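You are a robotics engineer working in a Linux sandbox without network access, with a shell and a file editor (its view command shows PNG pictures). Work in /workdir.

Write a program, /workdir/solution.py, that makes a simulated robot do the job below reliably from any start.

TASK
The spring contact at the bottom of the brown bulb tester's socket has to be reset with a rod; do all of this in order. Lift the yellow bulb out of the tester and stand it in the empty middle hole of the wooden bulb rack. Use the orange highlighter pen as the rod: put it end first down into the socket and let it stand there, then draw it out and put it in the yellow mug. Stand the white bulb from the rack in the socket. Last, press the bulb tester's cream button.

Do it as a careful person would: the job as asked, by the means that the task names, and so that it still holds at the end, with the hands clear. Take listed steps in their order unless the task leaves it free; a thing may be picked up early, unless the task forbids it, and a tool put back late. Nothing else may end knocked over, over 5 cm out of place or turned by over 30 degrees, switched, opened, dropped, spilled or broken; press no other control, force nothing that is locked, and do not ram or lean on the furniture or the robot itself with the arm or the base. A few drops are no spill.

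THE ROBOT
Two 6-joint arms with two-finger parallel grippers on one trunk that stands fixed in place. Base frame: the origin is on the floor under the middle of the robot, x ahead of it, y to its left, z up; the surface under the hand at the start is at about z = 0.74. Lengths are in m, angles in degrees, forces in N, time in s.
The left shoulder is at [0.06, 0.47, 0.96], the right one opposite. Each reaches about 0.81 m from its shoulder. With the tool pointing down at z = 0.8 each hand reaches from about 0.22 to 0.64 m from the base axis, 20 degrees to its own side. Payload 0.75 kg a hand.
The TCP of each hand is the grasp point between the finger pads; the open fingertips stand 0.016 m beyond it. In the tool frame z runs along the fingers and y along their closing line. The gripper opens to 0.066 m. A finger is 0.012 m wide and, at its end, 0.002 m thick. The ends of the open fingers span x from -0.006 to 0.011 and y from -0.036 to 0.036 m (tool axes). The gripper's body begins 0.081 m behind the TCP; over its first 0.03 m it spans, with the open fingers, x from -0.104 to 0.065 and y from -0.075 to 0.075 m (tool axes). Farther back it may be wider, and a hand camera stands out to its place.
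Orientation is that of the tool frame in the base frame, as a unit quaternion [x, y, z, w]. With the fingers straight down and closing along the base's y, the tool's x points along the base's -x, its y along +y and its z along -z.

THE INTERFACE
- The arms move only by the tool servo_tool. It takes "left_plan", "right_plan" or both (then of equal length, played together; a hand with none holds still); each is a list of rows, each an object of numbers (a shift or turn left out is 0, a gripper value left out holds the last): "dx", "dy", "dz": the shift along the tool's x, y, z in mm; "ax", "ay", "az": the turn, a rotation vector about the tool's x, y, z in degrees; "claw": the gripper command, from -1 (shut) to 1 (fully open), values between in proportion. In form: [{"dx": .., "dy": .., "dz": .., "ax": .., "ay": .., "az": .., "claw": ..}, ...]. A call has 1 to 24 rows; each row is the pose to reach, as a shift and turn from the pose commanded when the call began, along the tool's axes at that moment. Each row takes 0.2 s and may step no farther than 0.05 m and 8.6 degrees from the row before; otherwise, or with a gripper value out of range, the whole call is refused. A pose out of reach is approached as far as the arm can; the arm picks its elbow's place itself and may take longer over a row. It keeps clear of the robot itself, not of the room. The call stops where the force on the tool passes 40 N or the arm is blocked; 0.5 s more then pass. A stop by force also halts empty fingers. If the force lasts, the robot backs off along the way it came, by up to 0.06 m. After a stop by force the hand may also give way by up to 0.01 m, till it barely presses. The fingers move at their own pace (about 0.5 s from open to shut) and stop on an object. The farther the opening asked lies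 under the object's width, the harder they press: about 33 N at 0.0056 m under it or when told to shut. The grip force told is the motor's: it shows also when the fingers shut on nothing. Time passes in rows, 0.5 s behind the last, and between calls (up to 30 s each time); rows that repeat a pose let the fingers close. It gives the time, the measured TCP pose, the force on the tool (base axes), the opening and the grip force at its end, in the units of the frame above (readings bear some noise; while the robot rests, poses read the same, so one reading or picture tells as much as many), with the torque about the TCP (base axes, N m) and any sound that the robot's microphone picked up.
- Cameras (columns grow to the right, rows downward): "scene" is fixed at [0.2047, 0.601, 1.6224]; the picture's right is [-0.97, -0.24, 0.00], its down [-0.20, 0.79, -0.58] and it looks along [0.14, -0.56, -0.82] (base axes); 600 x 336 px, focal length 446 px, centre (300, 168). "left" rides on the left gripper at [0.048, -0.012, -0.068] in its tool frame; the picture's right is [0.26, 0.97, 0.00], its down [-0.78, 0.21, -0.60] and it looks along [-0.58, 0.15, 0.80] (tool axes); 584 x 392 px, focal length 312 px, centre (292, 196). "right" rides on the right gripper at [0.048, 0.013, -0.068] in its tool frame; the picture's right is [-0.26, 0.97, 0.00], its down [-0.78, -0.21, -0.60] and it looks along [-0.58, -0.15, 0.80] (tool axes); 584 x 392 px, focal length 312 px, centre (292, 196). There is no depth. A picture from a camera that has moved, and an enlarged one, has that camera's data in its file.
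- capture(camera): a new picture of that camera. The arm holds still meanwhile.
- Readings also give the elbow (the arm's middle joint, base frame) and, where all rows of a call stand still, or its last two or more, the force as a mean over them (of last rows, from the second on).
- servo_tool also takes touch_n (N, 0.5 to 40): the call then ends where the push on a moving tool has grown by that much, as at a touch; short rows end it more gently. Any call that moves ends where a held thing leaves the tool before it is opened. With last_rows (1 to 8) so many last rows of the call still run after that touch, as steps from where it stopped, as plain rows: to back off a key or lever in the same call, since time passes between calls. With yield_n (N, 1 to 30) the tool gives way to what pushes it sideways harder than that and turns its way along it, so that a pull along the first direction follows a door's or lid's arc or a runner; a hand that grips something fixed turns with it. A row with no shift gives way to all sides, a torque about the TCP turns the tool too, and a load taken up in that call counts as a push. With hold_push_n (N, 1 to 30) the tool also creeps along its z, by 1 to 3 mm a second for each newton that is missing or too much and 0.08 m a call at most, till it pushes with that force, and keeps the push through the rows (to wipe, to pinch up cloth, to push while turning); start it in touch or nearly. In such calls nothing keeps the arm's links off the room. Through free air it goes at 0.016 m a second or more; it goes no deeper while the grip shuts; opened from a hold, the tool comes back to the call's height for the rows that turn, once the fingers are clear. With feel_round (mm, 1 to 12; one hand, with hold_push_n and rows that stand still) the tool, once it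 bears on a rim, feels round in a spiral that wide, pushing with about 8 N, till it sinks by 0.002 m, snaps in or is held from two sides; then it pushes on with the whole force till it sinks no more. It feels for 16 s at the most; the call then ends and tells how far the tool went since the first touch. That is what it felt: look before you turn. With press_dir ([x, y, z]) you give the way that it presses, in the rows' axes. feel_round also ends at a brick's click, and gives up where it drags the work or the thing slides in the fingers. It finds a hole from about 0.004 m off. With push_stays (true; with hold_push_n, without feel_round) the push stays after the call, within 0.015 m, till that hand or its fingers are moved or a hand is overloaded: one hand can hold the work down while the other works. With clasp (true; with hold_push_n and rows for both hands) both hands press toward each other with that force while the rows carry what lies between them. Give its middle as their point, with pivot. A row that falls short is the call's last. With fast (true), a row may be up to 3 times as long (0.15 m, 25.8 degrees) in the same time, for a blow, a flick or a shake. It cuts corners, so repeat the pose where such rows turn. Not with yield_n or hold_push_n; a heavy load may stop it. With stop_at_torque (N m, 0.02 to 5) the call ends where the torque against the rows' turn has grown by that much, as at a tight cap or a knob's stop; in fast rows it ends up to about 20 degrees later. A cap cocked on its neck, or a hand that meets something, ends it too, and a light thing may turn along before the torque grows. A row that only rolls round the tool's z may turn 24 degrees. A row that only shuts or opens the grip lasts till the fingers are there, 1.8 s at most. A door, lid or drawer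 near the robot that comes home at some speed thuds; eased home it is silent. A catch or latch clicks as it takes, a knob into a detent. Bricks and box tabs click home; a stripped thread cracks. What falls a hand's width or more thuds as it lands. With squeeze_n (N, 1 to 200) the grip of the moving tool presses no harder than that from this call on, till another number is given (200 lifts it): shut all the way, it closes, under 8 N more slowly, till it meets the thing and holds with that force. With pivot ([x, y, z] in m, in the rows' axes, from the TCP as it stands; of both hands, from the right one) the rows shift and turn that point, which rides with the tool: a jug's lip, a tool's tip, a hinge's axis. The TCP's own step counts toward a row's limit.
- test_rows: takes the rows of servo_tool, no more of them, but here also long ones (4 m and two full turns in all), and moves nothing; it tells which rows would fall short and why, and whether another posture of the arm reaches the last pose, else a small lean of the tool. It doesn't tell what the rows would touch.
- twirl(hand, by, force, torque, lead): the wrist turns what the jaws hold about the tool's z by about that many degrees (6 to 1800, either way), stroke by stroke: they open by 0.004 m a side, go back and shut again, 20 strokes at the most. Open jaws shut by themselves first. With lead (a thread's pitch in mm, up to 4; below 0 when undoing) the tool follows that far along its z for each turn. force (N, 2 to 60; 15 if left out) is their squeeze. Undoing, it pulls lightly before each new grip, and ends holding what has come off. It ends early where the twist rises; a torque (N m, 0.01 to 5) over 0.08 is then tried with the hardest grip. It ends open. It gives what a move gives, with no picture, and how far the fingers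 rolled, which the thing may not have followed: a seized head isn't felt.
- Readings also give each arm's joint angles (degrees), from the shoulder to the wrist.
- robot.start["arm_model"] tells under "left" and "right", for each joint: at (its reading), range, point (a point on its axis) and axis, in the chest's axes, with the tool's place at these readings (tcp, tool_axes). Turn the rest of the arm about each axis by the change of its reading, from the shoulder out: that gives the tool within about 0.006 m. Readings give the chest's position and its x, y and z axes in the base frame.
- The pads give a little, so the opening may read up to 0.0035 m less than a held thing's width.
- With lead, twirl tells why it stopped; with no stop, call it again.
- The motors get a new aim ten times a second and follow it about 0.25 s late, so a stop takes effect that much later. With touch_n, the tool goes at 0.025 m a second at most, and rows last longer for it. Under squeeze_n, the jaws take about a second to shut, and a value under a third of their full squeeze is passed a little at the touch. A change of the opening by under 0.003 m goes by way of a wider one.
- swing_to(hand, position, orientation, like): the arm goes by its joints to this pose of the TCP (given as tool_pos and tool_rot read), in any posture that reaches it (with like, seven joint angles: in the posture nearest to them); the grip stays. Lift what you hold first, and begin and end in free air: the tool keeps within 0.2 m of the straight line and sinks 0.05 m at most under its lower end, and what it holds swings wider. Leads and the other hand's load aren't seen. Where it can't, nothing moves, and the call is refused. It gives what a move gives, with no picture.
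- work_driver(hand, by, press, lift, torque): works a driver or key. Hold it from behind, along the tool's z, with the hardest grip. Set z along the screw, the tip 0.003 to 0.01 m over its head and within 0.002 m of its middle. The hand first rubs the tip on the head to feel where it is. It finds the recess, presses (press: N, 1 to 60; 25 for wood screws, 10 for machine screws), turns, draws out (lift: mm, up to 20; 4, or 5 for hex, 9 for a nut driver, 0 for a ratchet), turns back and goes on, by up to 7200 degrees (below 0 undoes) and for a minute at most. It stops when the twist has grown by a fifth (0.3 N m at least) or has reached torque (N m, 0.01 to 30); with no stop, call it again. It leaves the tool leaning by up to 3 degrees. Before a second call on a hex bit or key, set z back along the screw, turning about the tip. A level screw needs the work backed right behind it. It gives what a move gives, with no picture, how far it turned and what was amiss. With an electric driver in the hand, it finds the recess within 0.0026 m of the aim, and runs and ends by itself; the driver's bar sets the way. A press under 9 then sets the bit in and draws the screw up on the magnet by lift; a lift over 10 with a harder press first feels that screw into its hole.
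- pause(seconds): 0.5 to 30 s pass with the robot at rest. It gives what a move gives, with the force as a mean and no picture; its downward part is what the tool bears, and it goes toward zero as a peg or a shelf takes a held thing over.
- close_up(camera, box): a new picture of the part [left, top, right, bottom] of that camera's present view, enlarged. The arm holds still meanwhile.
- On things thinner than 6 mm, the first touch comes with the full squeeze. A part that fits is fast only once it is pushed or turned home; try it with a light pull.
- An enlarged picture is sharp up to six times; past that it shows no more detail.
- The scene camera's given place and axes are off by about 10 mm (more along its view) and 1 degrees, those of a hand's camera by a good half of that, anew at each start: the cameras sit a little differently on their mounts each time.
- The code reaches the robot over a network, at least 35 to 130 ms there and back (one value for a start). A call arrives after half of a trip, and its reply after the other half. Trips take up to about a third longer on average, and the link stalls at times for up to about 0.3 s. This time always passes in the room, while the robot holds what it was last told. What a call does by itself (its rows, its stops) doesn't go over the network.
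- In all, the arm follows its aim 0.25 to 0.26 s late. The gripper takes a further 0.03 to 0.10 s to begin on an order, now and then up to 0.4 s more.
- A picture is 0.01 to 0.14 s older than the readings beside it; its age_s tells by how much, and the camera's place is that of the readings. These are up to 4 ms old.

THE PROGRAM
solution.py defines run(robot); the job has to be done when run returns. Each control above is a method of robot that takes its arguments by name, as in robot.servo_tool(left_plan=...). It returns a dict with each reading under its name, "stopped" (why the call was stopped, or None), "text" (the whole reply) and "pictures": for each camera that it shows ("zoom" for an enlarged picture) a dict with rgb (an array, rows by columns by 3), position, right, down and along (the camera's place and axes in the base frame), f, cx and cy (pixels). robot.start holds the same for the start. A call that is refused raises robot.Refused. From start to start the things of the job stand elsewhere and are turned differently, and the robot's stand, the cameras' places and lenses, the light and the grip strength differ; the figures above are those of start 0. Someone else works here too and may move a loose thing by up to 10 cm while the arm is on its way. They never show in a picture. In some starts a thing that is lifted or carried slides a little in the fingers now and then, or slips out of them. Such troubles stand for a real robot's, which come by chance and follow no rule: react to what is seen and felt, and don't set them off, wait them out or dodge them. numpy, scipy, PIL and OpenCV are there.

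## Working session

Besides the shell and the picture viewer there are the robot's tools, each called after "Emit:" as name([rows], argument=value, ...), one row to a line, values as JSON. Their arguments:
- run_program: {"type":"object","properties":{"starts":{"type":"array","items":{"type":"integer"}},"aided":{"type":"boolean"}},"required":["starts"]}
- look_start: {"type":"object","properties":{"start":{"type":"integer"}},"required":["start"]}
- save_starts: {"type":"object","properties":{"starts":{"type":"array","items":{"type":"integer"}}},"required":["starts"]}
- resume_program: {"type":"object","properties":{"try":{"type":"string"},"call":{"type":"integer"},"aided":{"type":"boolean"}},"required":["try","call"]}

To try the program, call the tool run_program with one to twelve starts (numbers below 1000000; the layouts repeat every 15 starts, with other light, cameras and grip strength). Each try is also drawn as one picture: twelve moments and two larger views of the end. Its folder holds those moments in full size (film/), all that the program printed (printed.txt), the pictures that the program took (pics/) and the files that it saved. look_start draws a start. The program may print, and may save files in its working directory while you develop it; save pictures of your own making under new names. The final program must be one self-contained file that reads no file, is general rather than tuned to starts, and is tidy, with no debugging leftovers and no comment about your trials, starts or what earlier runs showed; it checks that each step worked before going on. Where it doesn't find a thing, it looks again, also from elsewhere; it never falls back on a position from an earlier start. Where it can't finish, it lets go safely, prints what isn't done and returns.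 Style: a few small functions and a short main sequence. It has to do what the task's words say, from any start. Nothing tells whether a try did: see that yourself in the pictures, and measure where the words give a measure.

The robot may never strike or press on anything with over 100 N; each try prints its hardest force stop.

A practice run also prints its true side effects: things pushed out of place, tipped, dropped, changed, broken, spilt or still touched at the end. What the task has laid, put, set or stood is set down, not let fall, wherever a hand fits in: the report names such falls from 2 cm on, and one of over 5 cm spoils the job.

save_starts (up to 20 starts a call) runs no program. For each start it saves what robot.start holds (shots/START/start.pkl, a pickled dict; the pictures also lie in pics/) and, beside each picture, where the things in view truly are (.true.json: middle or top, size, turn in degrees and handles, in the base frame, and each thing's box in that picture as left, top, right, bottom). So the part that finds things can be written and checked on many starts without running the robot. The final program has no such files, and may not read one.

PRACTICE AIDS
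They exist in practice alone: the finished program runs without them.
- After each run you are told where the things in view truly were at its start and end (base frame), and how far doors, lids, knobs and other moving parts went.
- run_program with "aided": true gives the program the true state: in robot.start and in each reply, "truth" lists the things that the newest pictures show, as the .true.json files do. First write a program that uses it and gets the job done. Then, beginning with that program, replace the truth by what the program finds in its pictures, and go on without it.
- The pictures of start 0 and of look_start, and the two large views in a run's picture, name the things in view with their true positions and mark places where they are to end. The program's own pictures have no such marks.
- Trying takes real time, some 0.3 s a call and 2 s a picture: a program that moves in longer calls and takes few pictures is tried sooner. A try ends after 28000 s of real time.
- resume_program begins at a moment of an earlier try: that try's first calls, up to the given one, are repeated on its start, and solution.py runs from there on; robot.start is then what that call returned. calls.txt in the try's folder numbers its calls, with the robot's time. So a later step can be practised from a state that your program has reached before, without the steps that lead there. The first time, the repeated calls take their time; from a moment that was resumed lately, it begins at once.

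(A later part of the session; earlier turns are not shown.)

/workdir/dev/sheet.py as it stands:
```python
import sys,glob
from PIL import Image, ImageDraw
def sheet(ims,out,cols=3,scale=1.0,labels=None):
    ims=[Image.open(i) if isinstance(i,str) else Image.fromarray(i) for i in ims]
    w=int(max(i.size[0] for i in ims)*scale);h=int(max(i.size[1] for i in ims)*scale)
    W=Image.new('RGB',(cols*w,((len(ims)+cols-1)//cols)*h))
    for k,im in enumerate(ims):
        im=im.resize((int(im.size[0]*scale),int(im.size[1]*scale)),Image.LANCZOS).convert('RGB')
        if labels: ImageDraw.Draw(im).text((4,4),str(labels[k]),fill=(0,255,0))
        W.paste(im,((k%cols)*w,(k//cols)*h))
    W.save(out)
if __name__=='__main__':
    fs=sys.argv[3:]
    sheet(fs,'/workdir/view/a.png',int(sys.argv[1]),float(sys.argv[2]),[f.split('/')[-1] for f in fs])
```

```bash
cd /workdir; ./lg 035_start153 273 392 "TEXT|width"; ./lg 035_start149 203 230 "TEXT|spot"; cd runs/035_start153; python3 ../../dev/sheet.py 2 .9 shown/295_white0.png shown/295_white1.png shown/330_white0.png shown/330_white1.png
```

```text
[273] RESTS pen mug True True
[273] GRIP white bulb 3.399 48.0 0.0 [-36. 58. 65. -63. 34. -90.]
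[280] spot white bulb 1 [4. -4.4 2.] 0.9 0.61
[283] spot white bulb 1 [-0.1 -0.1 -1.] 0.3 0.59
[287] take [2.3 1.3 -8.4] 54.2 32.3
[288] carry [-3.2 1.8 -9.5]
[291] spot rack's end hole 1 [3. 5.1 15.3] 0.0 0.3
[295] spot rack's end hole 1 [20. -0.7 7.8] 0.0 0.31
[295] spot white bulb 2 [2.6 -0.3 -14.2] 3.4 0.29
[295] watch [-0.1 0.6 -8.4] 4.96 True None 54.2
[296] carry [1.7 -0.2 3.1]
[305] spot rack's end hole 1 [6.9 -0.4 -1.] 0.0 0.54
[309] spot rack's end hole 1 [3.8 -1.4 -0.1] 0.0 0.48
[309] spot white bulb 2 [1.4 -3.5 4.9] 2.7 0.32
[309] watch [-1.6 -1.5 -11.] 2.685 True None 66.0
[309] RESTS white bulb rack's end hole True False
[309] GRIP white bulb 3.431 48.0 -0.029 [-38. 57. 64. -56. 31. 76.]
[316] spot white bulb 1 [4.1 2.2 -0.8] 1.0 0.54
[319] spot white bulb 1 [0.1 0.6 -0.3] 1.6 0.48
[322] take [2.7 -1.3 -7.7] 54.8 33.0
[323] carry [-2.5 2.4 -9.7]
[326] spot rack's end hole 1 [7.2 4. 15.6] 0.0 0.39
[330] spot rack's end hole 1 [27.5 1.4 9.6] 0.0 0.27
[330] watch [1.3 3.6 8.2] 4.531 False None 54.8
[331] carry [0.9 -1.4 3.1]
[340] spot rack's end hole 1 [8.6 3.2 -4.2] 0.0 0.48
[344] spot rack's end hole 1 [3.1 -2.3 2.] 0.0 0.55
[344] spot white bulb 2 [1.5 -2.1 7.] 1.8 0.33
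[344] watch [-0.1 -0.4 -8.9] 1.775 True None 66.0
[344] RESTS white bulb rack's end hole True False
[344] GRIP white bulb 3.405 48.0 0.015 [-36. 58. 63. -58. 36. -97.]
[351] spot white bulb 1 [7.3 -2. 0.4] 1.9 0.54
[354] spot white bulb 1 [0.1 -0.1 -0.4] 0.4 0.56
[356] take [1.7 1.2 -8.6] 54.2 32.7
[357] carry [-2.9 1.4 -9.8]
[360] spot rack's end hole 1 [12.1 -0.4 17.9] 0.0 0.29
[360] watch [4.2 -0.6 11.3] 4.388 False None 54.0
[361] carry [0.5 -0.8 1.4]
[369] spot rack's end hole 1 [9.2 -1.6 -1.6] 0.0 0.52
[373] spot rack's end hole 1 [5.5 -1.5 -0.7] 0.0 0.54
[373] spot white bulb 2 [3.5 -1.9 6.] 2.9 0.42
[373] watch [0.2 0. -9.9] 2.880 True None 66.0
[373] RESTS white bulb rack's end hole True False
[373] GRIP white bulb 3.412 48.0 -0.033 [-37. 57. 64. -55. 31. 75.]
[380] spot white bulb 1 [5.3 1.3 1.1] 1.1 0.5
[383] spot white bulb 1 [0.4 -0.5 -0.2] 0.1 0.49
[387] take [3.6 0.6 -8.9] 54.5 32.8
[388] carry [-1.8 0.3 -1.9]
[391] spot rack's end hole 1 [4.7 -3.4 0.6] 0.0 0.72
[204] width 0.014
[204] take [2.9 2.2 8.] 14.8 30.7
[205] carry [-0.9 1.4 -2.4]
[207] width 0.0
[207] STOPPED stopped in row 8 (left hand): the held thing left the tool; the commanded pose is now the measured one
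[210] carry [-407.7 -237.5 -55.1]
[211] width 0.040
[215] width 0.065
[221] watch [0. 0. -23.] 0.0 False None 65.9
[221] RESTS pen socket False False
[230] find pen [0.305 -0.014 0.748]  [-0.4 3.3 0.] dz 1.9 0.67 None
[230] find pen [0.304 -0.017 0.748]  [-1.7 -0.1 0.] dz -23.9 0.4 None
[230] GRIP pen 4.389 84.0 0.055 [-56. 59. 63. -8. 58. -115.]Traceback (most recent call last):
  File "/workdir/runs/035_start153/../../dev/sheet.py", line 14, in <module>
    sheet(fs,'/workdir/view/a.png',int(sys.argv[1]),float(sys.argv[2]),[f.split('/')[-1] for f in fs])
    ~~~~~^^^^^^^^^^^^^^^^^^^^^^^^^^^^^^^^^^^^^^^^^^^^^^^^^^^^^^^^^^^^^^^^^^^^^^^^^^^^^^^^^^^^^^^^^^^^^
  File "/workdir/runs/035_start153/../../dev/sheet.py", line 4, in sheet
    ims=[Image.open(i) if isinstance(i,str) else Image.fromarray(i) for i in ims]
         ~~~~~~~~~~^^^
    fp = builtins.open(filename, "rb")
FileNotFoundError: [Errno 2] No such file or directory: 'shown/330_white0.png'
```

View /workdir/view/a.png

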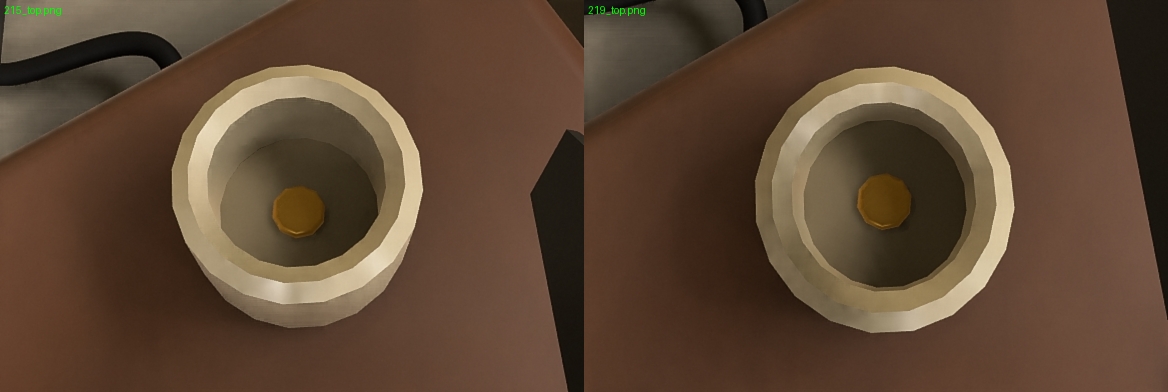

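```bash
cd /workdir/runs/035_start153; python3 ../../dev/sheet.py 2 .9 shown/295_white0.png shown/295_white1.png shown/344_white0.png shown/344_white1.png
```

```text
(no output)
```

View /workdir/view/a.png

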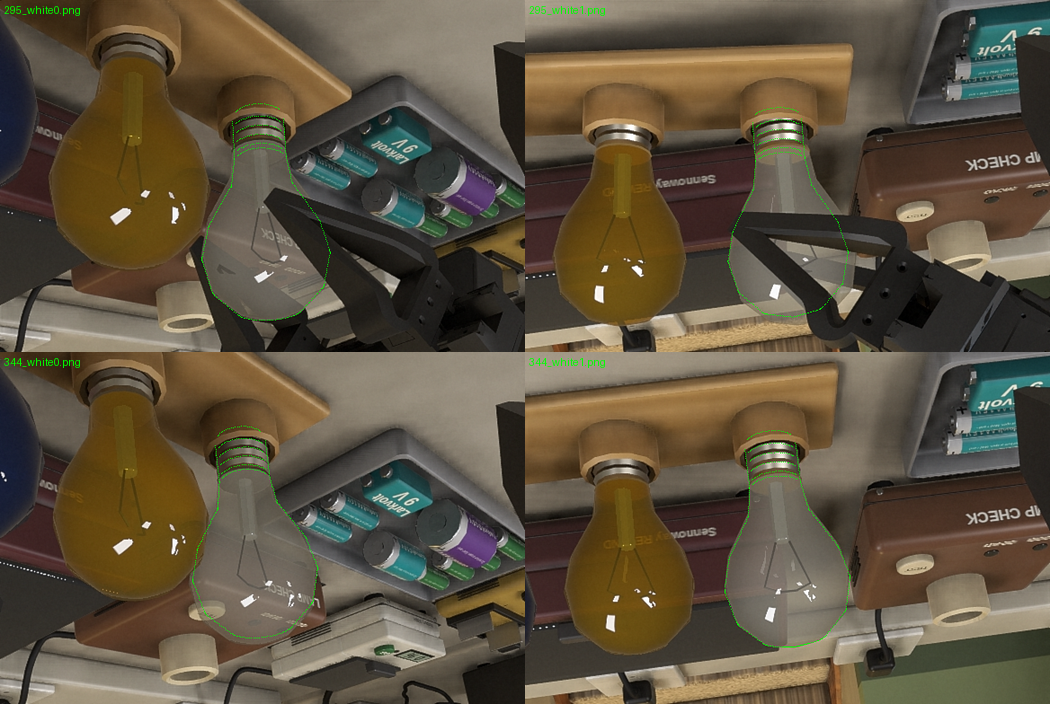

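```bash
cd /workdir; cat build.sh; wc -l src/*.py; cat src/a_arm.py src/b_view.py src/c_shape.py
```

```text
#!/bin/bash
# usage: build.sh [experiment.py]
cd /workdir
cat src/*.py dev/hook.py > dev/prog.py
cat dev/prog.py ${1:-dev/wrap.py} > solution.py
python3 -m py_compile solution.py
python3 dev/names.py
  205 src/a_arm.py
  146 src/b_view.py
   92 src/c_shape.py
  135 src/d_things.py
   17 src/e_poses.py
   50 src/f_plan.py
   90 src/f_zhand.py
  241 src/g_job.py
  976 total
"""Reset the bulb tester's contact with the highlighter, change its bulb and press its button.

The left hand does the work. The right hand's camera watches each insertion from two sides, so
that the held thing is steered by its seen offset from the hole, not by the arm's readings.
"""
from contextlib import suppress
from dataclasses import dataclass, field, replace
from functools import cached_property
from itertools import combinations, product
from operator import itemgetter

import cv2
import numpy as np
from scipy.spatial.transform import Rotation

UP = np.array([0.0, 0.0, 1.0])
TABLE = 0.74
OPEN, TIP = 0.066, 0.016


class Failed(Exception):
    """A step cannot be done."""


# ---------------------------------------------------------------- geometry

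def norm(v):
    return float(np.linalg.norm(v))


def unit(v):
    v = np.asarray(v, float)
    return v / np.maximum(np.linalg.norm(v, axis=-1, keepdims=True), 1e-12)


def flat(v):
    return np.asarray(v) * [1, 1, 0]


def turn(rotation_vector):
    return cv2.Rodrigues(np.asarray(rotation_vector, float))[0]


def turn_vector(matrix):
    return Rotation.from_matrix(matrix).as_rotvec()


def angle(a, b):
    return float(np.degrees(np.arccos(np.clip(unit(a) @ unit(b), -1, 1))))


def swing(a, b):
    """The smallest turn that takes direction a to direction b."""
    return turn(unit(np.cross(a, b + np.array([1e-9, 2e-9, 0]))) * np.radians(angle(a, b)))


def bearing(v):
    return float(np.degrees(np.arctan2(v[1], v[0])))


def heading(azimuth, dip=0.0):
    a, d = np.radians([azimuth, dip])
    return np.array([np.cos(a) * np.cos(d), np.sin(a) * np.cos(d), -np.sin(d)])


def tool(azimuth, lean, roll=0.0):
    """Tool axes whose fingers lean from straight down toward an azimuth."""
    return Rotation.from_euler("ZYZ", [azimuth, 180 - lean, roll], degrees=True).as_matrix()


def robust_fit(residuals, start, scales, noise):
    """Minimise outlier-laden residuals; the unknowns have a standard normal prior."""
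    x, eye = np.array(start, float), np.eye(len(start))
    for scale in scales:
        r = residuals(x)
        slope = np.array([(residuals(x + 1e-3 * e) - r) / 1e-3 for e in eye]).T
        step = np.zeros(len(x))
        for _ in range(6):
            weight = (noise * max(scale, 1) * (1 + ((r + slope @ step) / scale) ** 2)) ** -2.0
            step = -np.linalg.solve((slope.T * weight) @ slope + eye, slope.T @ (weight * r) + x)
        x += step
    return x


# ---------------------------------------------------------------- arms

class Arm:
    """One arm: its kinematics, its calibration and moves that allow for the joints' friction."""

    LIMITS = np.array([[-170, -90, 8, -170, 10, -170], [170, 78, 160, 170, 122, 170]])

    def __init__(self, robot, side, readings):
        self.robot, self.side, self.readings = robot, side, readings
        model = robot.start["arm_model"][side]
        points = np.array(model["point"][1::2] + [model["tcp"]]) + robot.start["chest position"]
        self.shoulder, self.links = points[0], np.linalg.norm(np.diff(points, axis=0), axis=1)
        self.zero, self.clicks = np.zeros(6), 0
        # How far the command must be off each joint to hold it, and how much farther to turn it.
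        self.sag = np.radians([0, -1, 0.1, 0, -0.35, 0])
        self.friction = np.radians([0.14, 1.25, 0.3, 0.15, 0.15, 0.15])
        place, axes = self.aim = self.reading()
        picture = robot.start["pictures"][side]
        self.mount = (picture["position"] - place) @ axes, axes.T @ camera_axes(picture)

    def read(self, name):
        return np.array(self.readings[f"{self.side}_{name}"])

    def reading(self):
        return self.read("tool_pos"), Rotation.from_quat(self.read("tool_rot")).as_matrix()

    def forward(self, joints):
        upper, fore = (turn(joints[0] * UP) @ turn([0, pitch, 0]) for pitch in np.cumsum(joints[1:3]))
        axes = fore @ turn(joints[3] * UP) @ turn([0, joints[4], 0]) @ turn(joints[5] * UP)
        return self.shoulder + self.links @ [upper[:, 2], fore[:, 2], axes[:, 2]], axes

    def inverse(self, place, axes):
        """Joint angles for a pose, elbow up; the elbow is straight where it is out of reach."""
        a, b, hand = self.links
        wrist = place - hand * axes[:, 2] - self.shoulder
        yaw = np.arctan2(wrist[1], wrist[0])
        bend = np.arccos(np.clip((wrist @ wrist - a * a - b * b) / (2 * a * b), -1, 1))
        pitch = np.radians(angle(wrist, UP)) - np.arctan2(b * np.sin(bend), a + b * np.cos(bend))
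        m = (turn(yaw * UP) @ turn([0, pitch + bend, 0])).T @ axes
        return np.r_[yaw, pitch, bend, np.arctan2([m[1, 2], norm(m[:2, 2]), m[2, 1]], [m[0, 2], m[2, 2], -m[2, 0]])]

    def room(self, joints):
        """How many degrees these joint angles are from their limits."""
        return ((np.degrees(joints - self.zero) - self.LIMITS) * [[1], [-1]]).min()

    def joints(self):
        return self.inverse(*self.reading()) + self.zero

    def pose(self):
        return self.forward(self.joints())

    def send(self, poses, **claw):
        """Command these poses, one to a row. False if the call was stopped or fell short."""
        for first in range(0, len(poses), 24):
            place, axes = self.aim
            rows = []
            for p, a in poses[first:first + 24]:
                row = np.r_[1000 * (p - place) @ axes, np.degrees(turn_vector(axes.T @ a))]
                rows.append(dict(zip(("dx", "dy", "dz", "ax", "ay", "az"), row.tolist()), **claw))
            self.readings.update(self.robot.servo_tool(**{f"{self.side}_plan": rows}))
            self.aim = p, a
            self.clicks += self.readings["text"].count("click")
            if self.readings["stopped"] or "out of reach" in self.readings["text"]:
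                self.aim = self.reading()
                return False
        return True

    def follow(self, path):
        """Go along joint angles, commanding ahead of the friction; then ease off, or the joints creep on."""
        path = np.clip(path, *np.radians(self.LIMITS) + self.zero)
        ways = np.clip(np.diff(path, axis=0) * len(path) / 0.001, -1, 1)
        poses = [self.aim]
        for joints, way in zip([*path[1:], *[path[-1]] * 3], [*ways, ways[-1], ways[-1], 0]):
            poses += between(poses[-1], self.forward(joints + self.sag + way * self.friction - self.zero), 0.045, 8)
        done = self.send(poses[1:])
        if done:
            short = np.clip(path[-1] - self.joints(), -0.008, 0.008)
            self.sag += 0.25 * short * np.abs(ways[-1])
            self.friction += 0.02 * short * ways[-1]
        return done

    def move(self, place, axes, step=0.008, straight=True):
        """Go to a pose. Friction can pass for a force and stop the arm, so it goes on while it gains ground."""
        for _ in range(4):
            first, last, distance = self.joints(), self.inverse(place, axes), norm(place - self.pose()[0])
            if straight:
                path = [first] + [self.inverse(*pose) for pose in between(self.pose(), (place, axes), step, 4)]
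            else:
                path = np.linspace(first, last, int(max(distance, norm(last - first) / 4) / step) + 2)
            if self.follow(path) or norm(place - self.pose()[0]) > distance - 0.002:
                break

    def travel(self, place, axes):
        """Go to a pose by turning all joints evenly."""
        self.move(place, axes, 0.035, straight=False)

    def camera(self, joints):
        place, axes = self.forward(joints)
        return place + axes @ self.mount[0], axes @ self.mount[1]

    def look(self, at=None, span=None):
        """A picture from this hand; with a point, one enlarged to so many metres around it."""
        self.readings.update(self.robot.pause(seconds=0.5))
        eye, axes = self.camera(self.joints())
        if at is not None:
            whole = View(self.robot.start["pictures"][self.side], eye, axes)
            half = whole.size / 2 * np.clip(whole.f * span / norm(at - eye) / whole.size[1], 1 / 6, 0.9)
            middle = np.clip(whole.project(at), half, whole.size - half)
            box = [int(v) for v in np.r_[middle - half, middle + half]]
            return View(self.robot.close_up(camera=self.side, box=box)["pictures"]["zoom"], eye, axes)
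        return View(self.robot.capture(camera=self.side)["pictures"][self.side], eye, axes)


def between(first, last, metres, degrees):
    """Poses from just after the first to the last, in steps no longer than given."""
    twist = turn_vector(last[1] @ first[1].T)
    count = int(max(norm(last[0] - first[0]) / metres, np.degrees(norm(twist)) / degrees)) + 1
    return [(first[0] + part * (last[0] - first[0]), turn(part * twist) @ first[1])
            for part in np.arange(1, count + 1) / count]


# ---------------------------------------------------------------- pictures

def camera_axes(picture):
    return np.array([picture["right"], picture["down"], picture["along"]]).T


def sample(image, pixels):
    """The image's values at an array of pixel positions; zero outside of it."""
    grid = pixels.reshape(len(pixels), -1, 2).astype(np.float32)
    return cv2.remap(image, grid, None, cv2.INTER_LINEAR).reshape(*pixels.shape[:-1], -1)


class View:
    """A picture with the place and the axes of its camera."""

    WAYS = 16

    def __init__(self, picture, eye, axes):
        self.rgb, self.f, self.eye, self.axes = np.asarray(picture["rgb"]), picture["f"], eye, axes
        self.centre = np.array([picture["cx"], picture["cy"]]) - 0.5
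        self.size = np.array(self.rgb.shape[1::-1])

    @cached_property
    def colours(self):
        """Hue, saturation and value, with the pale bench top taken as white."""
        smooth = cv2.GaussianBlur(self.rgb.astype(np.float32), (0, 0), 1.0)
        white = np.median(smooth[smooth.min(2) >= np.percentile(smooth.min(2), 75)], axis=0)
        return cv2.cvtColor(smooth / white, cv2.COLOR_RGB2HSV)

    @cached_property
    def slopes(self):
        smooth = cv2.GaussianBlur(np.sqrt(self.rgb.astype(np.float32) * 400), (0, 0), 1.0)
        return [cv2.Sobel(smooth, cv2.CV_32F, *d, scale=1 / 8) for d in ((1, 0), (0, 1))]

    @cached_property
    def edges(self):
        """For each direction, how clear an edge across it lies at or next to each pixel."""
        ways = np.arange(self.WAYS, dtype=np.float32) * np.pi / self.WAYS
        maps = [cv2.dilate(clearness(*self.slopes, np.cos(way), np.sin(way)), None) for way in ways]
        return [np.pad(edges[1:-1, 1:-1], 1, constant_values=0.3) for edges in maps]

    def project(self, points):
        local = (points - self.eye) @ self.axes
        return self.centre + self.f * local[..., :2] / np.maximum(local[..., 2:], 1e-3)

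    def local_rays(self, pixels):
        return np.insert((pixels - self.centre) / self.f, 2, 1.0, axis=-1)

    def meet(self, pixels, level, normal=UP):
        """Where the rays through these pixels meet a plane."""
        rays = self.local_rays(pixels) @ self.axes.T
        return self.eye + rays * ((level - self.eye @ normal) / (rays @ normal))[..., None]

    def trace(self, points, tangents):
        """Pixels of outline points and the directions across the outline there."""
        pixels = self.project(points)
        return pixels, unit(self.project(points + 1e-4 * tangents) - pixels)[:, ::-1] * [1, -1]

    def votes(self, pixels, across, reach):
        """How well an outline lies on edges, for each shift of it by up to so many pixels."""
        ways = np.rint(np.arctan2(across[:, 1], across[:, 0]) * self.WAYS / np.pi).astype(int) % self.WAYS
        size = (2 * reach + 1,) * 2
        return sum(cv2.getRectSubPix(self.edges[w], size, p) for w, p in zip(ways, pixels.tolist())) / len(ways)

    def nearest_edges(self, pixels, across, reach):
        """For each outline point: how far across it the best edge lies, and its clearness."""
        steps = np.linspace(-reach, reach, int(8 * reach) + 1)
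        slopes = [sample(slope, pixels[:, None] + steps[:, None] * across[:, None]) for slope in self.slopes]
        edge = cv2.GaussianBlur(clearness(*slopes, *across.T[:, :, None, None]), (9, 1), 2)
        peaks = edge[:, 1:-1] * (edge[:, 1:-1] >= np.maximum(edge[:, :-2], edge[:, 2:]))
        best = np.argmax(peaks * np.exp(-(steps[1:-1] / reach) ** 2), axis=1)
        return steps[best + 1], peaks[np.arange(len(best)), best]


def clearness(dx, dy, u, v):
    """From 0 to 1: how clearly the colour changes in the direction (u, v), and in no other."""
    right, wrong = (np.sqrt(np.einsum("...c,...c", d, d) / 3) for d in (dx * u + dy * v, dy * u - dx * v))
    edge = np.maximum(right - 1.5 * wrong, 0)
    return edge / (edge + 2)


def feature_matches(views, masks):
    """The picture number and camera ray of each feature, and the pairs of features that look alike."""
    sift, matcher, features, looks = cv2.SIFT_create(1500, contrastThreshold=0.02), cv2.BFMatcher(), [], []
    for number, (view, mask) in enumerate(zip(views, masks)):
        keys, look = sift.detectAndCompute(cv2.cvtColor(view.rgb, cv2.COLOR_RGB2GRAY), mask)
        looks.append((len(features), np.sqrt(look / look.sum(1, keepdims=True))))
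        features += [(number, ray) for ray in unit(view.local_rays(cv2.KeyPoint_convert(keys) - 0.25))]
    pairs = [(i + best.queryIdx, j + best.trainIdx) for (i, a), (j, b) in combinations(looks, 2)
             for best, second in matcher.knnMatch(a, b, k=2) if best.distance < 0.75 * second.distance]
    return *map(np.array, zip(*features)), np.transpose(pairs)


FINGER_CORNERS = np.array([[0.008, -0.0335, 0.016], [0.008, 0.0335, 0.016]])


def finger_mask(views):
    """The fingers are what stays dark in all pictures of a hand's camera."""
    grey = np.max([view.rgb.mean(2) for view in views], axis=0).astype(np.uint8)
    dark = np.uint8(grey < 0.85 * cv2.threshold(grey, 0, 1, cv2.THRESH_OTSU)[0])
    return dark & cv2.dilate(cv2.erode(dark, np.ones((5, 5))), np.ones((9, 9)))


def finger_corners(arm, fingers):
    """The pixels of the two fingertips' corners in a mask of the open fingers."""
    view = View(arm.robot.start["pictures"][arm.side], *arm.mount)
    labels = cv2.connectedComponents(fingers)[1]
    corners = []
    for corner in FINGER_CORNERS:
        u, v = view.project(corner - [0, 0, 0.028]).astype(int)
        near = labels[v - 20:v + 20, u - 20:u + 20].ravel()
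        pixels = np.argwhere(labels == 1 + np.bincount(near, minlength=2)[1:].argmax())[:, ::-1]
        corners.append(pixels[np.argmax(view.meet(pixels, corner[1], np.eye(3)[1]) @ [1, 0, 1])])
    return view.local_rays(np.array(corners))[:, :2]


def calibrate(arms, shots):
    """Find each arm's joint zeros and camera mount from (arm, joint angles, view) shots.

    The rays to a feature must meet, at one distance for all pairs, and the fingertips lie where they are seen.
    """
    fingers = {arm: finger_mask([view for a, _, view in shots if a is arm]) for arm in arms}
    masks = [1 - cv2.dilate(fingers[arm], np.ones((9, 9))) for arm, _, _ in shots]
    picture, rays, pairs = feature_matches([view for _, _, view in shots], masks)
    order = np.argsort(pairs.ravel())
    shared = np.diff(pairs.ravel()[order]) == 0
    corners = np.vstack([finger_corners(arm, fingers[arm]) for arm in arms])
    given, leeway = [arm.mount for arm in arms], np.repeat([0.015, 0.04, 0.005, 0.008], 3)

    def residuals(x):
        for arm, (place, axes), change in zip(arms, given, x.reshape(2, -1) * leeway):
            arm.zero, arm.mount = change[:6], (place + change[6:9], turn(change[9:]) @ axes)
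        eyes, axes = map(np.array, zip(*[arm.camera(joints + arm.zero) for arm, joints, _ in shots]))
        a, b = np.einsum("nij,nj->ni", axes[picture], rays)[pairs]
        normals = np.cross(np.subtract(*eyes[picture][pairs]), [b, a])
        off_line = (normals[0] * a).sum(1) / np.sqrt((normals ** 2).sum((0, 2)))
        nearness = ((normals * np.cross(a, b)).sum(2) / (normals ** 2).sum(2)).ravel()
        tips = np.vstack([(FINGER_CORNERS - arm.mount[0]) @ arm.mount[1] for arm in arms])
        off_tips = (tips[:, :2] / tips[:, 2:] - corners).ravel()
        return shots[0][2].f * np.r_[off_line, 0.08 * np.diff(nearness[order])[shared], off_tips / 3]

    noise = np.repeat([3, 0.25], [pairs.shape[1] + shared.sum(), corners.size])
    left_over = residuals(robust_fit(residuals, np.zeros(24), (20, 10, 6, 4, 3, 2, 1.5, 1, 1), noise))
    return np.mean(np.abs(left_over) < 1) > 0.15


# ---------------------------------------------------------------- round things

@dataclass(frozen=True)
class Shape:
    """A turned solid, in mm: its side as (height, radius), its rims as (height, radius, arc).

    A rim's arc faces the eye; with a radius below zero it lies on the far side.
    """

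    side: list
    rims: list
    spacing: float = 1.0
    lowest: float = -1.0    # in metres; what is lower is hidden
    upright: int = 1        # -1 turns it end for end

    def marks(self, out, up):
        """Half of the outline for an eye so far out and up, as close pairs of (height, radius, angle)."""
        (height, radius), (rise, widen) = np.transpose(self.side[1:]), np.diff(self.side, axis=0).T
        horizon = np.arccos(np.clip((radius + widen / rise * (up - height)) / (out + 1e-9), -1, 1))
        corners = np.c_[np.repeat(self.side, 2, axis=0)[1:-1], np.repeat(horizon, 2)]
        lines = [(a, b - a) for a, b in zip(corners, corners[1:]) if 0 < a[2] + b[2] < 2 * np.pi]
        lines += [((h, r, 0), (0, 0, np.radians(arc) / 2)) for h, r, arc in self.rims]
        for start, change in np.array(lines):
            count = round(norm(change * [1, 1, start[1]]) / self.spacing)
            yield start + change * (np.arange(count)[:, None, None] + [[0.5], [0.51]]) / count

    def outline(self, origin, axis, eye):
        """Points and tangents of the edges that an eye sees of it."""
        beside = unit(np.cross(axis, eye - origin))
        frame = np.array([np.cross(beside, axis), beside, axis * self.upright])
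        out, _, up = 1000 * frame @ (eye - origin)
        height, radius, around = np.vstack(list(self.marks(out, up))).T
        half = np.array([radius * np.cos(around), radius * np.sin(around), height]).T / 1000
        half = half[half[:, 0, 2] * self.upright > self.lowest]
        points = origin + np.vstack([half, half * [1, -1, 1]]) @ frame
        return points[:, 0], unit(points[:, 1] - points[:, 0])


def spread(reach, step):
    return np.arange(-round(reach / step), round(reach / step) + 1) * step


def search(view, shape, origin, axis, reach, lean):
    """Shift a shape, and lean it across the view, to where its outline fits best."""
    sight, distance = unit(origin - view.eye), norm(origin - view.eye)
    span, found = int(reach * view.f / distance) + 1, []
    for depth in spread(reach, 100 * distance ** 2 / view.f):
        for leaning in spread(lean, 3):
            pose = origin + depth * sight, turn(sight * np.radians(leaning)) @ axis
            pixels, across = view.trace(*shape.outline(*pose, view.eye))
            _, score, _, shift = cv2.minMaxLoc(view.votes(pixels[::2], across[::2], span))
            found.append((score - 0.001 * abs(leaning), np.array(shift) - span, *pose))
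    _, shift, origin, axis = max(found, key=itemgetter(0))
    return view.meet(view.project(origin) + shift, origin @ sight, sight), axis


def refine(views, shape, origin, axis, lean):
    """Fit a shape to the edges near its outline. Gives its origin, its axis and how well it fits."""
    sideways = np.linalg.svd(axis[None])[2][1:] * np.radians(lean)

    def moved(x, points):
        return (points - origin) @ turn(x[3:] @ sideways).T + origin + 0.005 * x[:3]

    x = np.zeros(5)
    for reach in (6, 4, 3, 2.5):
        now = moved(x, origin), turn(x[3:] @ sideways) @ axis
        parts, in_view = [], 0
        for view in views:
            points, tangents = shape.outline(*now, view.eye)
            pixels, across = view.trace(points, tangents)
            in_view += np.all((pixels > 0) & (pixels < view.size), axis=1).sum()
            offset, clear = view.nearest_edges(pixels, across, reach)
            unmoved = (points - now[0]) @ turn(x[3:] @ sideways) + origin
            parts.append((view, unmoved, across, (pixels * across).sum(1) + offset, clear))

        def residuals(y):
            return np.concatenate([(v.project(moved(y, p)) * n).sum(1) - goal for v, p, n, goal, _ in parts])

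        clear = np.concatenate([part[-1] for part in parts])
        x = robust_fit(residuals, x, [reach / 2], 1.5 / (clear + 1e-3))
    fit = clear @ np.exp(-(residuals(x) / 1.5) ** 2) / max(in_view, 0.6 * len(clear))
    return moved(x, origin), turn(x[3:] @ sideways) @ axis, float(fit)


def locate(views, shape, origin, axis=UP, reach=0.015, lean=0.0):
    """Find a shape within so many metres and degrees of a pose: in each view, then in all."""
    found = [search(view, shape, origin, axis, reach, lean) for view in views]
    weights = [np.eye(3) - 0.99 * np.outer(*[unit(origin - view.eye)] * 2) for view in views]
    origin, axis = sum(np.array(pose) @ weight for pose, weight in zip(found, weights)) @ np.linalg.inv(sum(weights))
    return refine(views, shape, origin, unit(axis), lean / 3)
```

```bash
cd /workdir; cat src/d_things.py src/e_poses.py src/f_plan.py
```

```text
# ---------------------------------------------------------------- the things

BULB = Shape([(-74, 12.7), (-52, 12.6), (-36.4, 14.9), (-14.5, 26.6), (0, 29.8), (15, 25.8), (26, 15), (30, 0)],
             [(h, 12.7, 120) for h in (-50.8, -53.3, -58.2, -63.2, -68.2, -75)])
PEN = Shape([(-61, 6.3), (-57.5, 8.45), (-19.3, 8.45), (-16.6, 8), (61, 8)],
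            [(-61, 6.3, 360), (-19.3, 8.3, 160), (-16.6, 8, 160), (52.6, 8, 160), (61, 8, 360)])
SOCKET = Shape([(-26.8, 20.85), (-2, 20.85), (0, 17.6)],
               [(0, 17.6, 360), (-2, 20.85, 180), (-26.8, 20.85, 170), (-2.1, -14.6, 170)])
CUP = Shape([(-18, 18.8), (0, 18.8)], [(0, 18.8, 360), (0, 14.1, 360), (-18, 18.8, 170)])
MUG = Shape([(-70, 39), (0, 39)], [(0, 39, 360)], spacing=1.5)
BUTTON = Shape([(-4.4, 12), (0, 12)], [(0, 12, 360), (-4.4, 12, 170)], spacing=0.5)


@dataclass
class Patch:
    """A patch of colour that gives a thing away: its ranges of hue, saturation, value and size."""

    colour: tuple
    level: float
    length: tuple
    width: tuple
    reach: float            # how far from its middle the thing may be

    BENCH = np.mgrid[0.12:0.85:0.002, -0.45:0.55:0.002, 0:1].squeeze().T

    def covers(self, view, points):
        return sample(cv2.inRange(view.colours, *np.transpose(self.colour)), view.project(points)) > 127

    def places(self, view):
        """The middle and the long direction of each such patch in a picture."""
        plan = self.covers(view, self.BENCH + self.level * UP).astype(np.uint8)
        plan = cv2.morphologyEx(cv2.morphologyEx(plan, cv2.MORPH_OPEN, None), cv2.MORPH_CLOSE, np.ones((7, 7)))
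        for border in cv2.findContours(plan, cv2.RETR_EXTERNAL, cv2.CHAIN_APPROX_SIMPLE)[0]:
            points = self.BENCH[border[:, 0, 1], border[:, 0, 0], :2]
            middle, (a, b), azimuth = cv2.minAreaRect(points.astype(np.float32))
            if self.length[0] < max(a, b) < self.length[1] and self.width[0] < min(a, b) < self.width[1]:
                yield np.r_[middle, 0], heading(azimuth + 90 * (a < b))


AMBER = Patch(((36, 46), (0.6, 1), (0.3, 1.1)), TABLE + 0.125, (0.05, 0.2), (0.04, 0.09), 0.03)
BLUE = Patch(((210, 245), (0.35, 1), (0.1, 0.7)), TABLE + 0.08, (0.05, 0.2), (0.04, 0.09), 0.03)
ORANGE = Patch(((14, 27), (0.52, 1), (0.55, 2)), TABLE + 0.008, (0.09, 0.15), (0.007, 0.03), 0.02)
YELLOW = Patch(((43, 58), (0.45, 1), (0.35, 2)), TABLE + 0.07, (0.06, 0.18), (0.025, 0.13), 0.06)
BROWN = Patch(((15, 28), (0.3, 0.56), (0.3, 0.85)), TABLE + 0.05, (0.1, 0.22), (0.09, 0.2), 0.08)
WOOD = Patch(((29, 40), (0.28, 0.62), (0.4, 1.3)), TABLE + 0.01, (0.19, 0.26), (0.04, 0.11), 0.025)


@dataclass(eq=False)
class Thing:
    """Something round, and where it was last seen. A hole's origin is the middle of its rim."""

    name: str
    shape: Shape
    patch: Patch
    height: float           # of the origin over the bench, where it is sought
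    depth: float            # from the origin down to its foot or floor
    radius: float
    hold: float = 0.0       # from the origin up to where it is gripped
    away: tuple = (0.025, 0, -0.08)  # from where the hand comes to it, in tool axes
    sides: tuple = ()       # from where to watch a hole: degrees off the right arm's direction, dip, distance
    opposite: object = None  # the thing at the other end of the same patch
    home: object = None     # the hole that it stands in where it is sought
    hole: object = None     # the hole that it stands in
    origin: object = None
    axis: object = field(default_factory=UP.copy)

    def foot(self):
        return self.origin - self.depth * self.axis

    def lies(self):
        return bool(self.axis[2] < 0.5)

    def stands_in(self, hole, within):
        offset = self.foot() - hole.foot()
        return norm(flat(offset)) < hole.radius and offset[2] < within

    def loose_in(self, hole):
        return self.radius < hole.radius

    def balances_in(self, hole, within):
        """What the walls don't hold up must stand in the middle, as the socket's contact is small and raised."""
        return not self.loose_in(hole) or norm(flat(self.origin - hole.origin)) < within

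    def hangs_over(self, hole):
        offset = self.foot() - hole.origin
        return norm(flat(offset)) < 0.03 and offset[2] > 0

    def seated(self, hole):
        """A copy of it that the hand has stood in a hole."""
        return replace(self, origin=hole.foot() + self.depth * UP, axis=UP, away=(0, 0, 0))

    def ends(self):
        """Copies of it for each end that could be taken as its top."""
        return [replace(self)] + [replace(self, shape=replace(self.shape, upright=-self.shape.upright), axis=-self.axis)] * self.lies()

    def opening(self):
        return min(OPEN, 2 * self.radius + 0.024)

    def handle(self, axes):
        """Where the TCP goes to grip it: well past its middle, but with the fingertips over the bench."""
        reach = max(-axes[2] @ (x, y * self.opening(), TIP) for x in (-0.004, 0.009) for y in (-0.5, 0.5))
        past = (self.radius - reach) / max(0.5, -axes[2, 2]) if self.lies() else self.radius / 3 - 0.002
        return self.origin + self.hold * self.axis + axes @ [-0.003, 0, past]

    def spot(self, views, reach, lean=0.0, hole=None):
        """Look for it near where it is believed to be; a hole may hide its lower part."""
        shape = replace(self.shape, lowest=hole.origin[2] - self.origin[2] if hole else -1)
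        origin, axis, fit = locate(views, shape, self.origin, self.axis, reach, lean)
        seen = fit > (0.19 if len(views) > 1 else 0.3)
        if seen:
            self.origin, self.axis = origin, axis
        return seen

    def find(self, arm, view):
        """Look for it anywhere in a view: by its patch first, then closely by its shape."""
        found, level, lying = [], TABLE + self.height, self.height < self.depth
        if self.opposite and not self.opposite.find(arm, view):
            return False
        shape = replace(self.shape, lowest=self.home.depth - self.depth) if self.home else self.shape
        for middle, along in self.patch.places(view):
            if self.opposite:
                middle += flat(middle - self.opposite.origin)
            near = arm.look(middle + level * UP, 0.2)
            for axis in (along, -along) if lying else [UP]:
                origin, axis, fit = locate([near], shape, middle + level * UP, axis, self.patch.reach, 6 * lying)
                if fit > 0.33 and abs(origin[2] - level) < 0.02:
                    found.append((fit, near.meet(near.project(origin), level), axis))
        if found:
            _, self.origin, self.axis = max(found, key=itemgetter(0))
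            self.hole = self.home
            if self.hole:
                self.hole.origin = self.foot() + self.hole.depth * UP
        return bool(found)


# ---------------------------------------------------------------- choosing hand poses

# TCP position, then the tool's azimuth, lean and roll.
SURVEY = {
    "right": [(0.28, -0.05, 1.05, 30, 5, 0), (0.35, -0.05, 1.05, 30, 30, 50), (0.35, -0.08, 1.05, 30, 30, -50),
              (0.38, 0.05, 1.0, 25, 40, 0), (0.55, -0.17, 1.0, 80, 40, 0), (0.36, -0.24, 0.98, 65, 30, 0),
              (0.27, -0.05, 0.98, 10, 30, 0), (0.3, -0.28, 1.08, 50, 5, 0), (0.27, -0.2, 1.0, 85, -10, 0)],
    "left": [(0.45, 0.25, 1.1, -80, 5, 0), (0.4, 0.2, 1.08, -30, 30, 60), (0.4, 0.17, 1.08, -30, 30, -60),
             (0.55, 0.22, 1.0, -30, 30, 0), (0.4, 0.12, 0.98, -45, 25, 0), (0.3, 0.1, 0.98, -20, 10, 0),
             (0.3, 0.1, 1.1, 0, 0, 0), (0.25, 0.28, 1.1, -60, 0, 0)]}
LOOKOUTS = [(0.38, -0.08, 1.06, 42, 0), (0.33, -0.2, 1.1, 100, -5), (0.3, -0.05, 1.06, 100, 0),
            (0.25, -0.12, 1.08, 45, -12), (0.47, -0.2, 1.08, 80, 0), (0.33, -0.32, 1.08, 100, 0),
            (0.38, -0.05, 1.05, 22, 10)]
PARK = {"left": (0.33, 0.36, 1.07, -20, 10), "right": (0.33, -0.38, 1.07, 20, 10)}
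REST = (0.3, 0.02, 1.0, -20, 0)
HIGH = 1.0

# Points on the open hand, from its cross-sections in mm; these boxes are wider than it by up to SPARE.
SPARE = 0.008
HAND = np.array([(x, y * side, z) for z, back, front, inner, outer in [
    (-15, -13, 19, 30, 44), (-30, -18, 25, 30, 49), (-45, -22, 36, 30, 54), (-62, -22, 30, 30, 56),
    (-70, 36, 60, 0, 24), (-81, -104, 65, 0, 75), (-110, -104, 65, 0, 75), (-160, -40, 40, 0, 40),
    (-220, -40, 40, 0, 40)]
    for x in np.linspace(back, front, 9) for y in np.linspace(inner, outer, 4) for side in (-1, 1)]) / 1000


def pose_of(row):
    return np.array(row[:3]), tool(*row[3:])


def clearance(points, bulbs, mug):
    """How near points come to the bench, the robot's beam, the bulbs' globes or the mug with its handle."""
    x, y, z = (points - mug.origin).T
    return min(np.min(points[:, 2] - np.where(points[:, 0] < 0.17, 0.84, TABLE)),
               np.min(np.maximum(z, np.hypot(x, y) - mug.radius + np.clip(z, -0.03, 0))),
               *[np.linalg.norm(points - bulb.origin, axis=1).min() - bulb.radius for bulb in bulbs])


def awkwardness(arm, thing, axes, others):
    """Grows as the hand at a thing nears the arm's limits or other things, or grips aslant."""
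    place = thing.handle(axes)
    joints = [arm.inverse(place + shift, axes) for shift in (0, 0.05 * UP, axes @ thing.away)]
    room = min(map(arm.room, joints))
    gap = room > 0 and SPARE + min(clearance(place + (HAND + shift) @ axes.T, *others) for shift in (0, thing.away))
    if gap <= 0:
        return np.inf
    slant = axes[2, 1] ** 2 * (40 if thing.lies() else 16)
    return 10 / room + (0.025 / gap) ** 2 + slant + 0.2 * joints[0][3] ** 2 + 0.7 / joints[0][2] ** 2


def best_axes(arm, thing, upright, others):
    """The awkwardness and the tool axes of the handiest way to grip a thing as these axes grip it upright."""
    axes = swing(UP, thing.axis) @ upright
    choices = [turn(spin * thing.axis) @ axes for spin in np.radians(range(0, 360, 6))]
    return min(((awkwardness(arm, thing, a, others), a) for a in choices), key=itemgetter(0))


def watch_pose(arm, target, side, dip, distance):
    """A pose from which the hand's camera sees a target, as nearly from that side as the arm reaches."""
    poses = []
    for give in np.arange(0, 1, 0.05):
        azimuth, slope = bearing(target - arm.shoulder) + side * (1 - give / 2), dip + give * (22 - dip)
        axes = tool(azimuth + 10, 62 - slope)
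        poses.append((target - (distance + 0.3 * give) * heading(azimuth, slope) - axes @ arm.mount[0], axes))
    return max(poses, key=lambda pose: min(8, arm.room(arm.inverse(*pose))))
```

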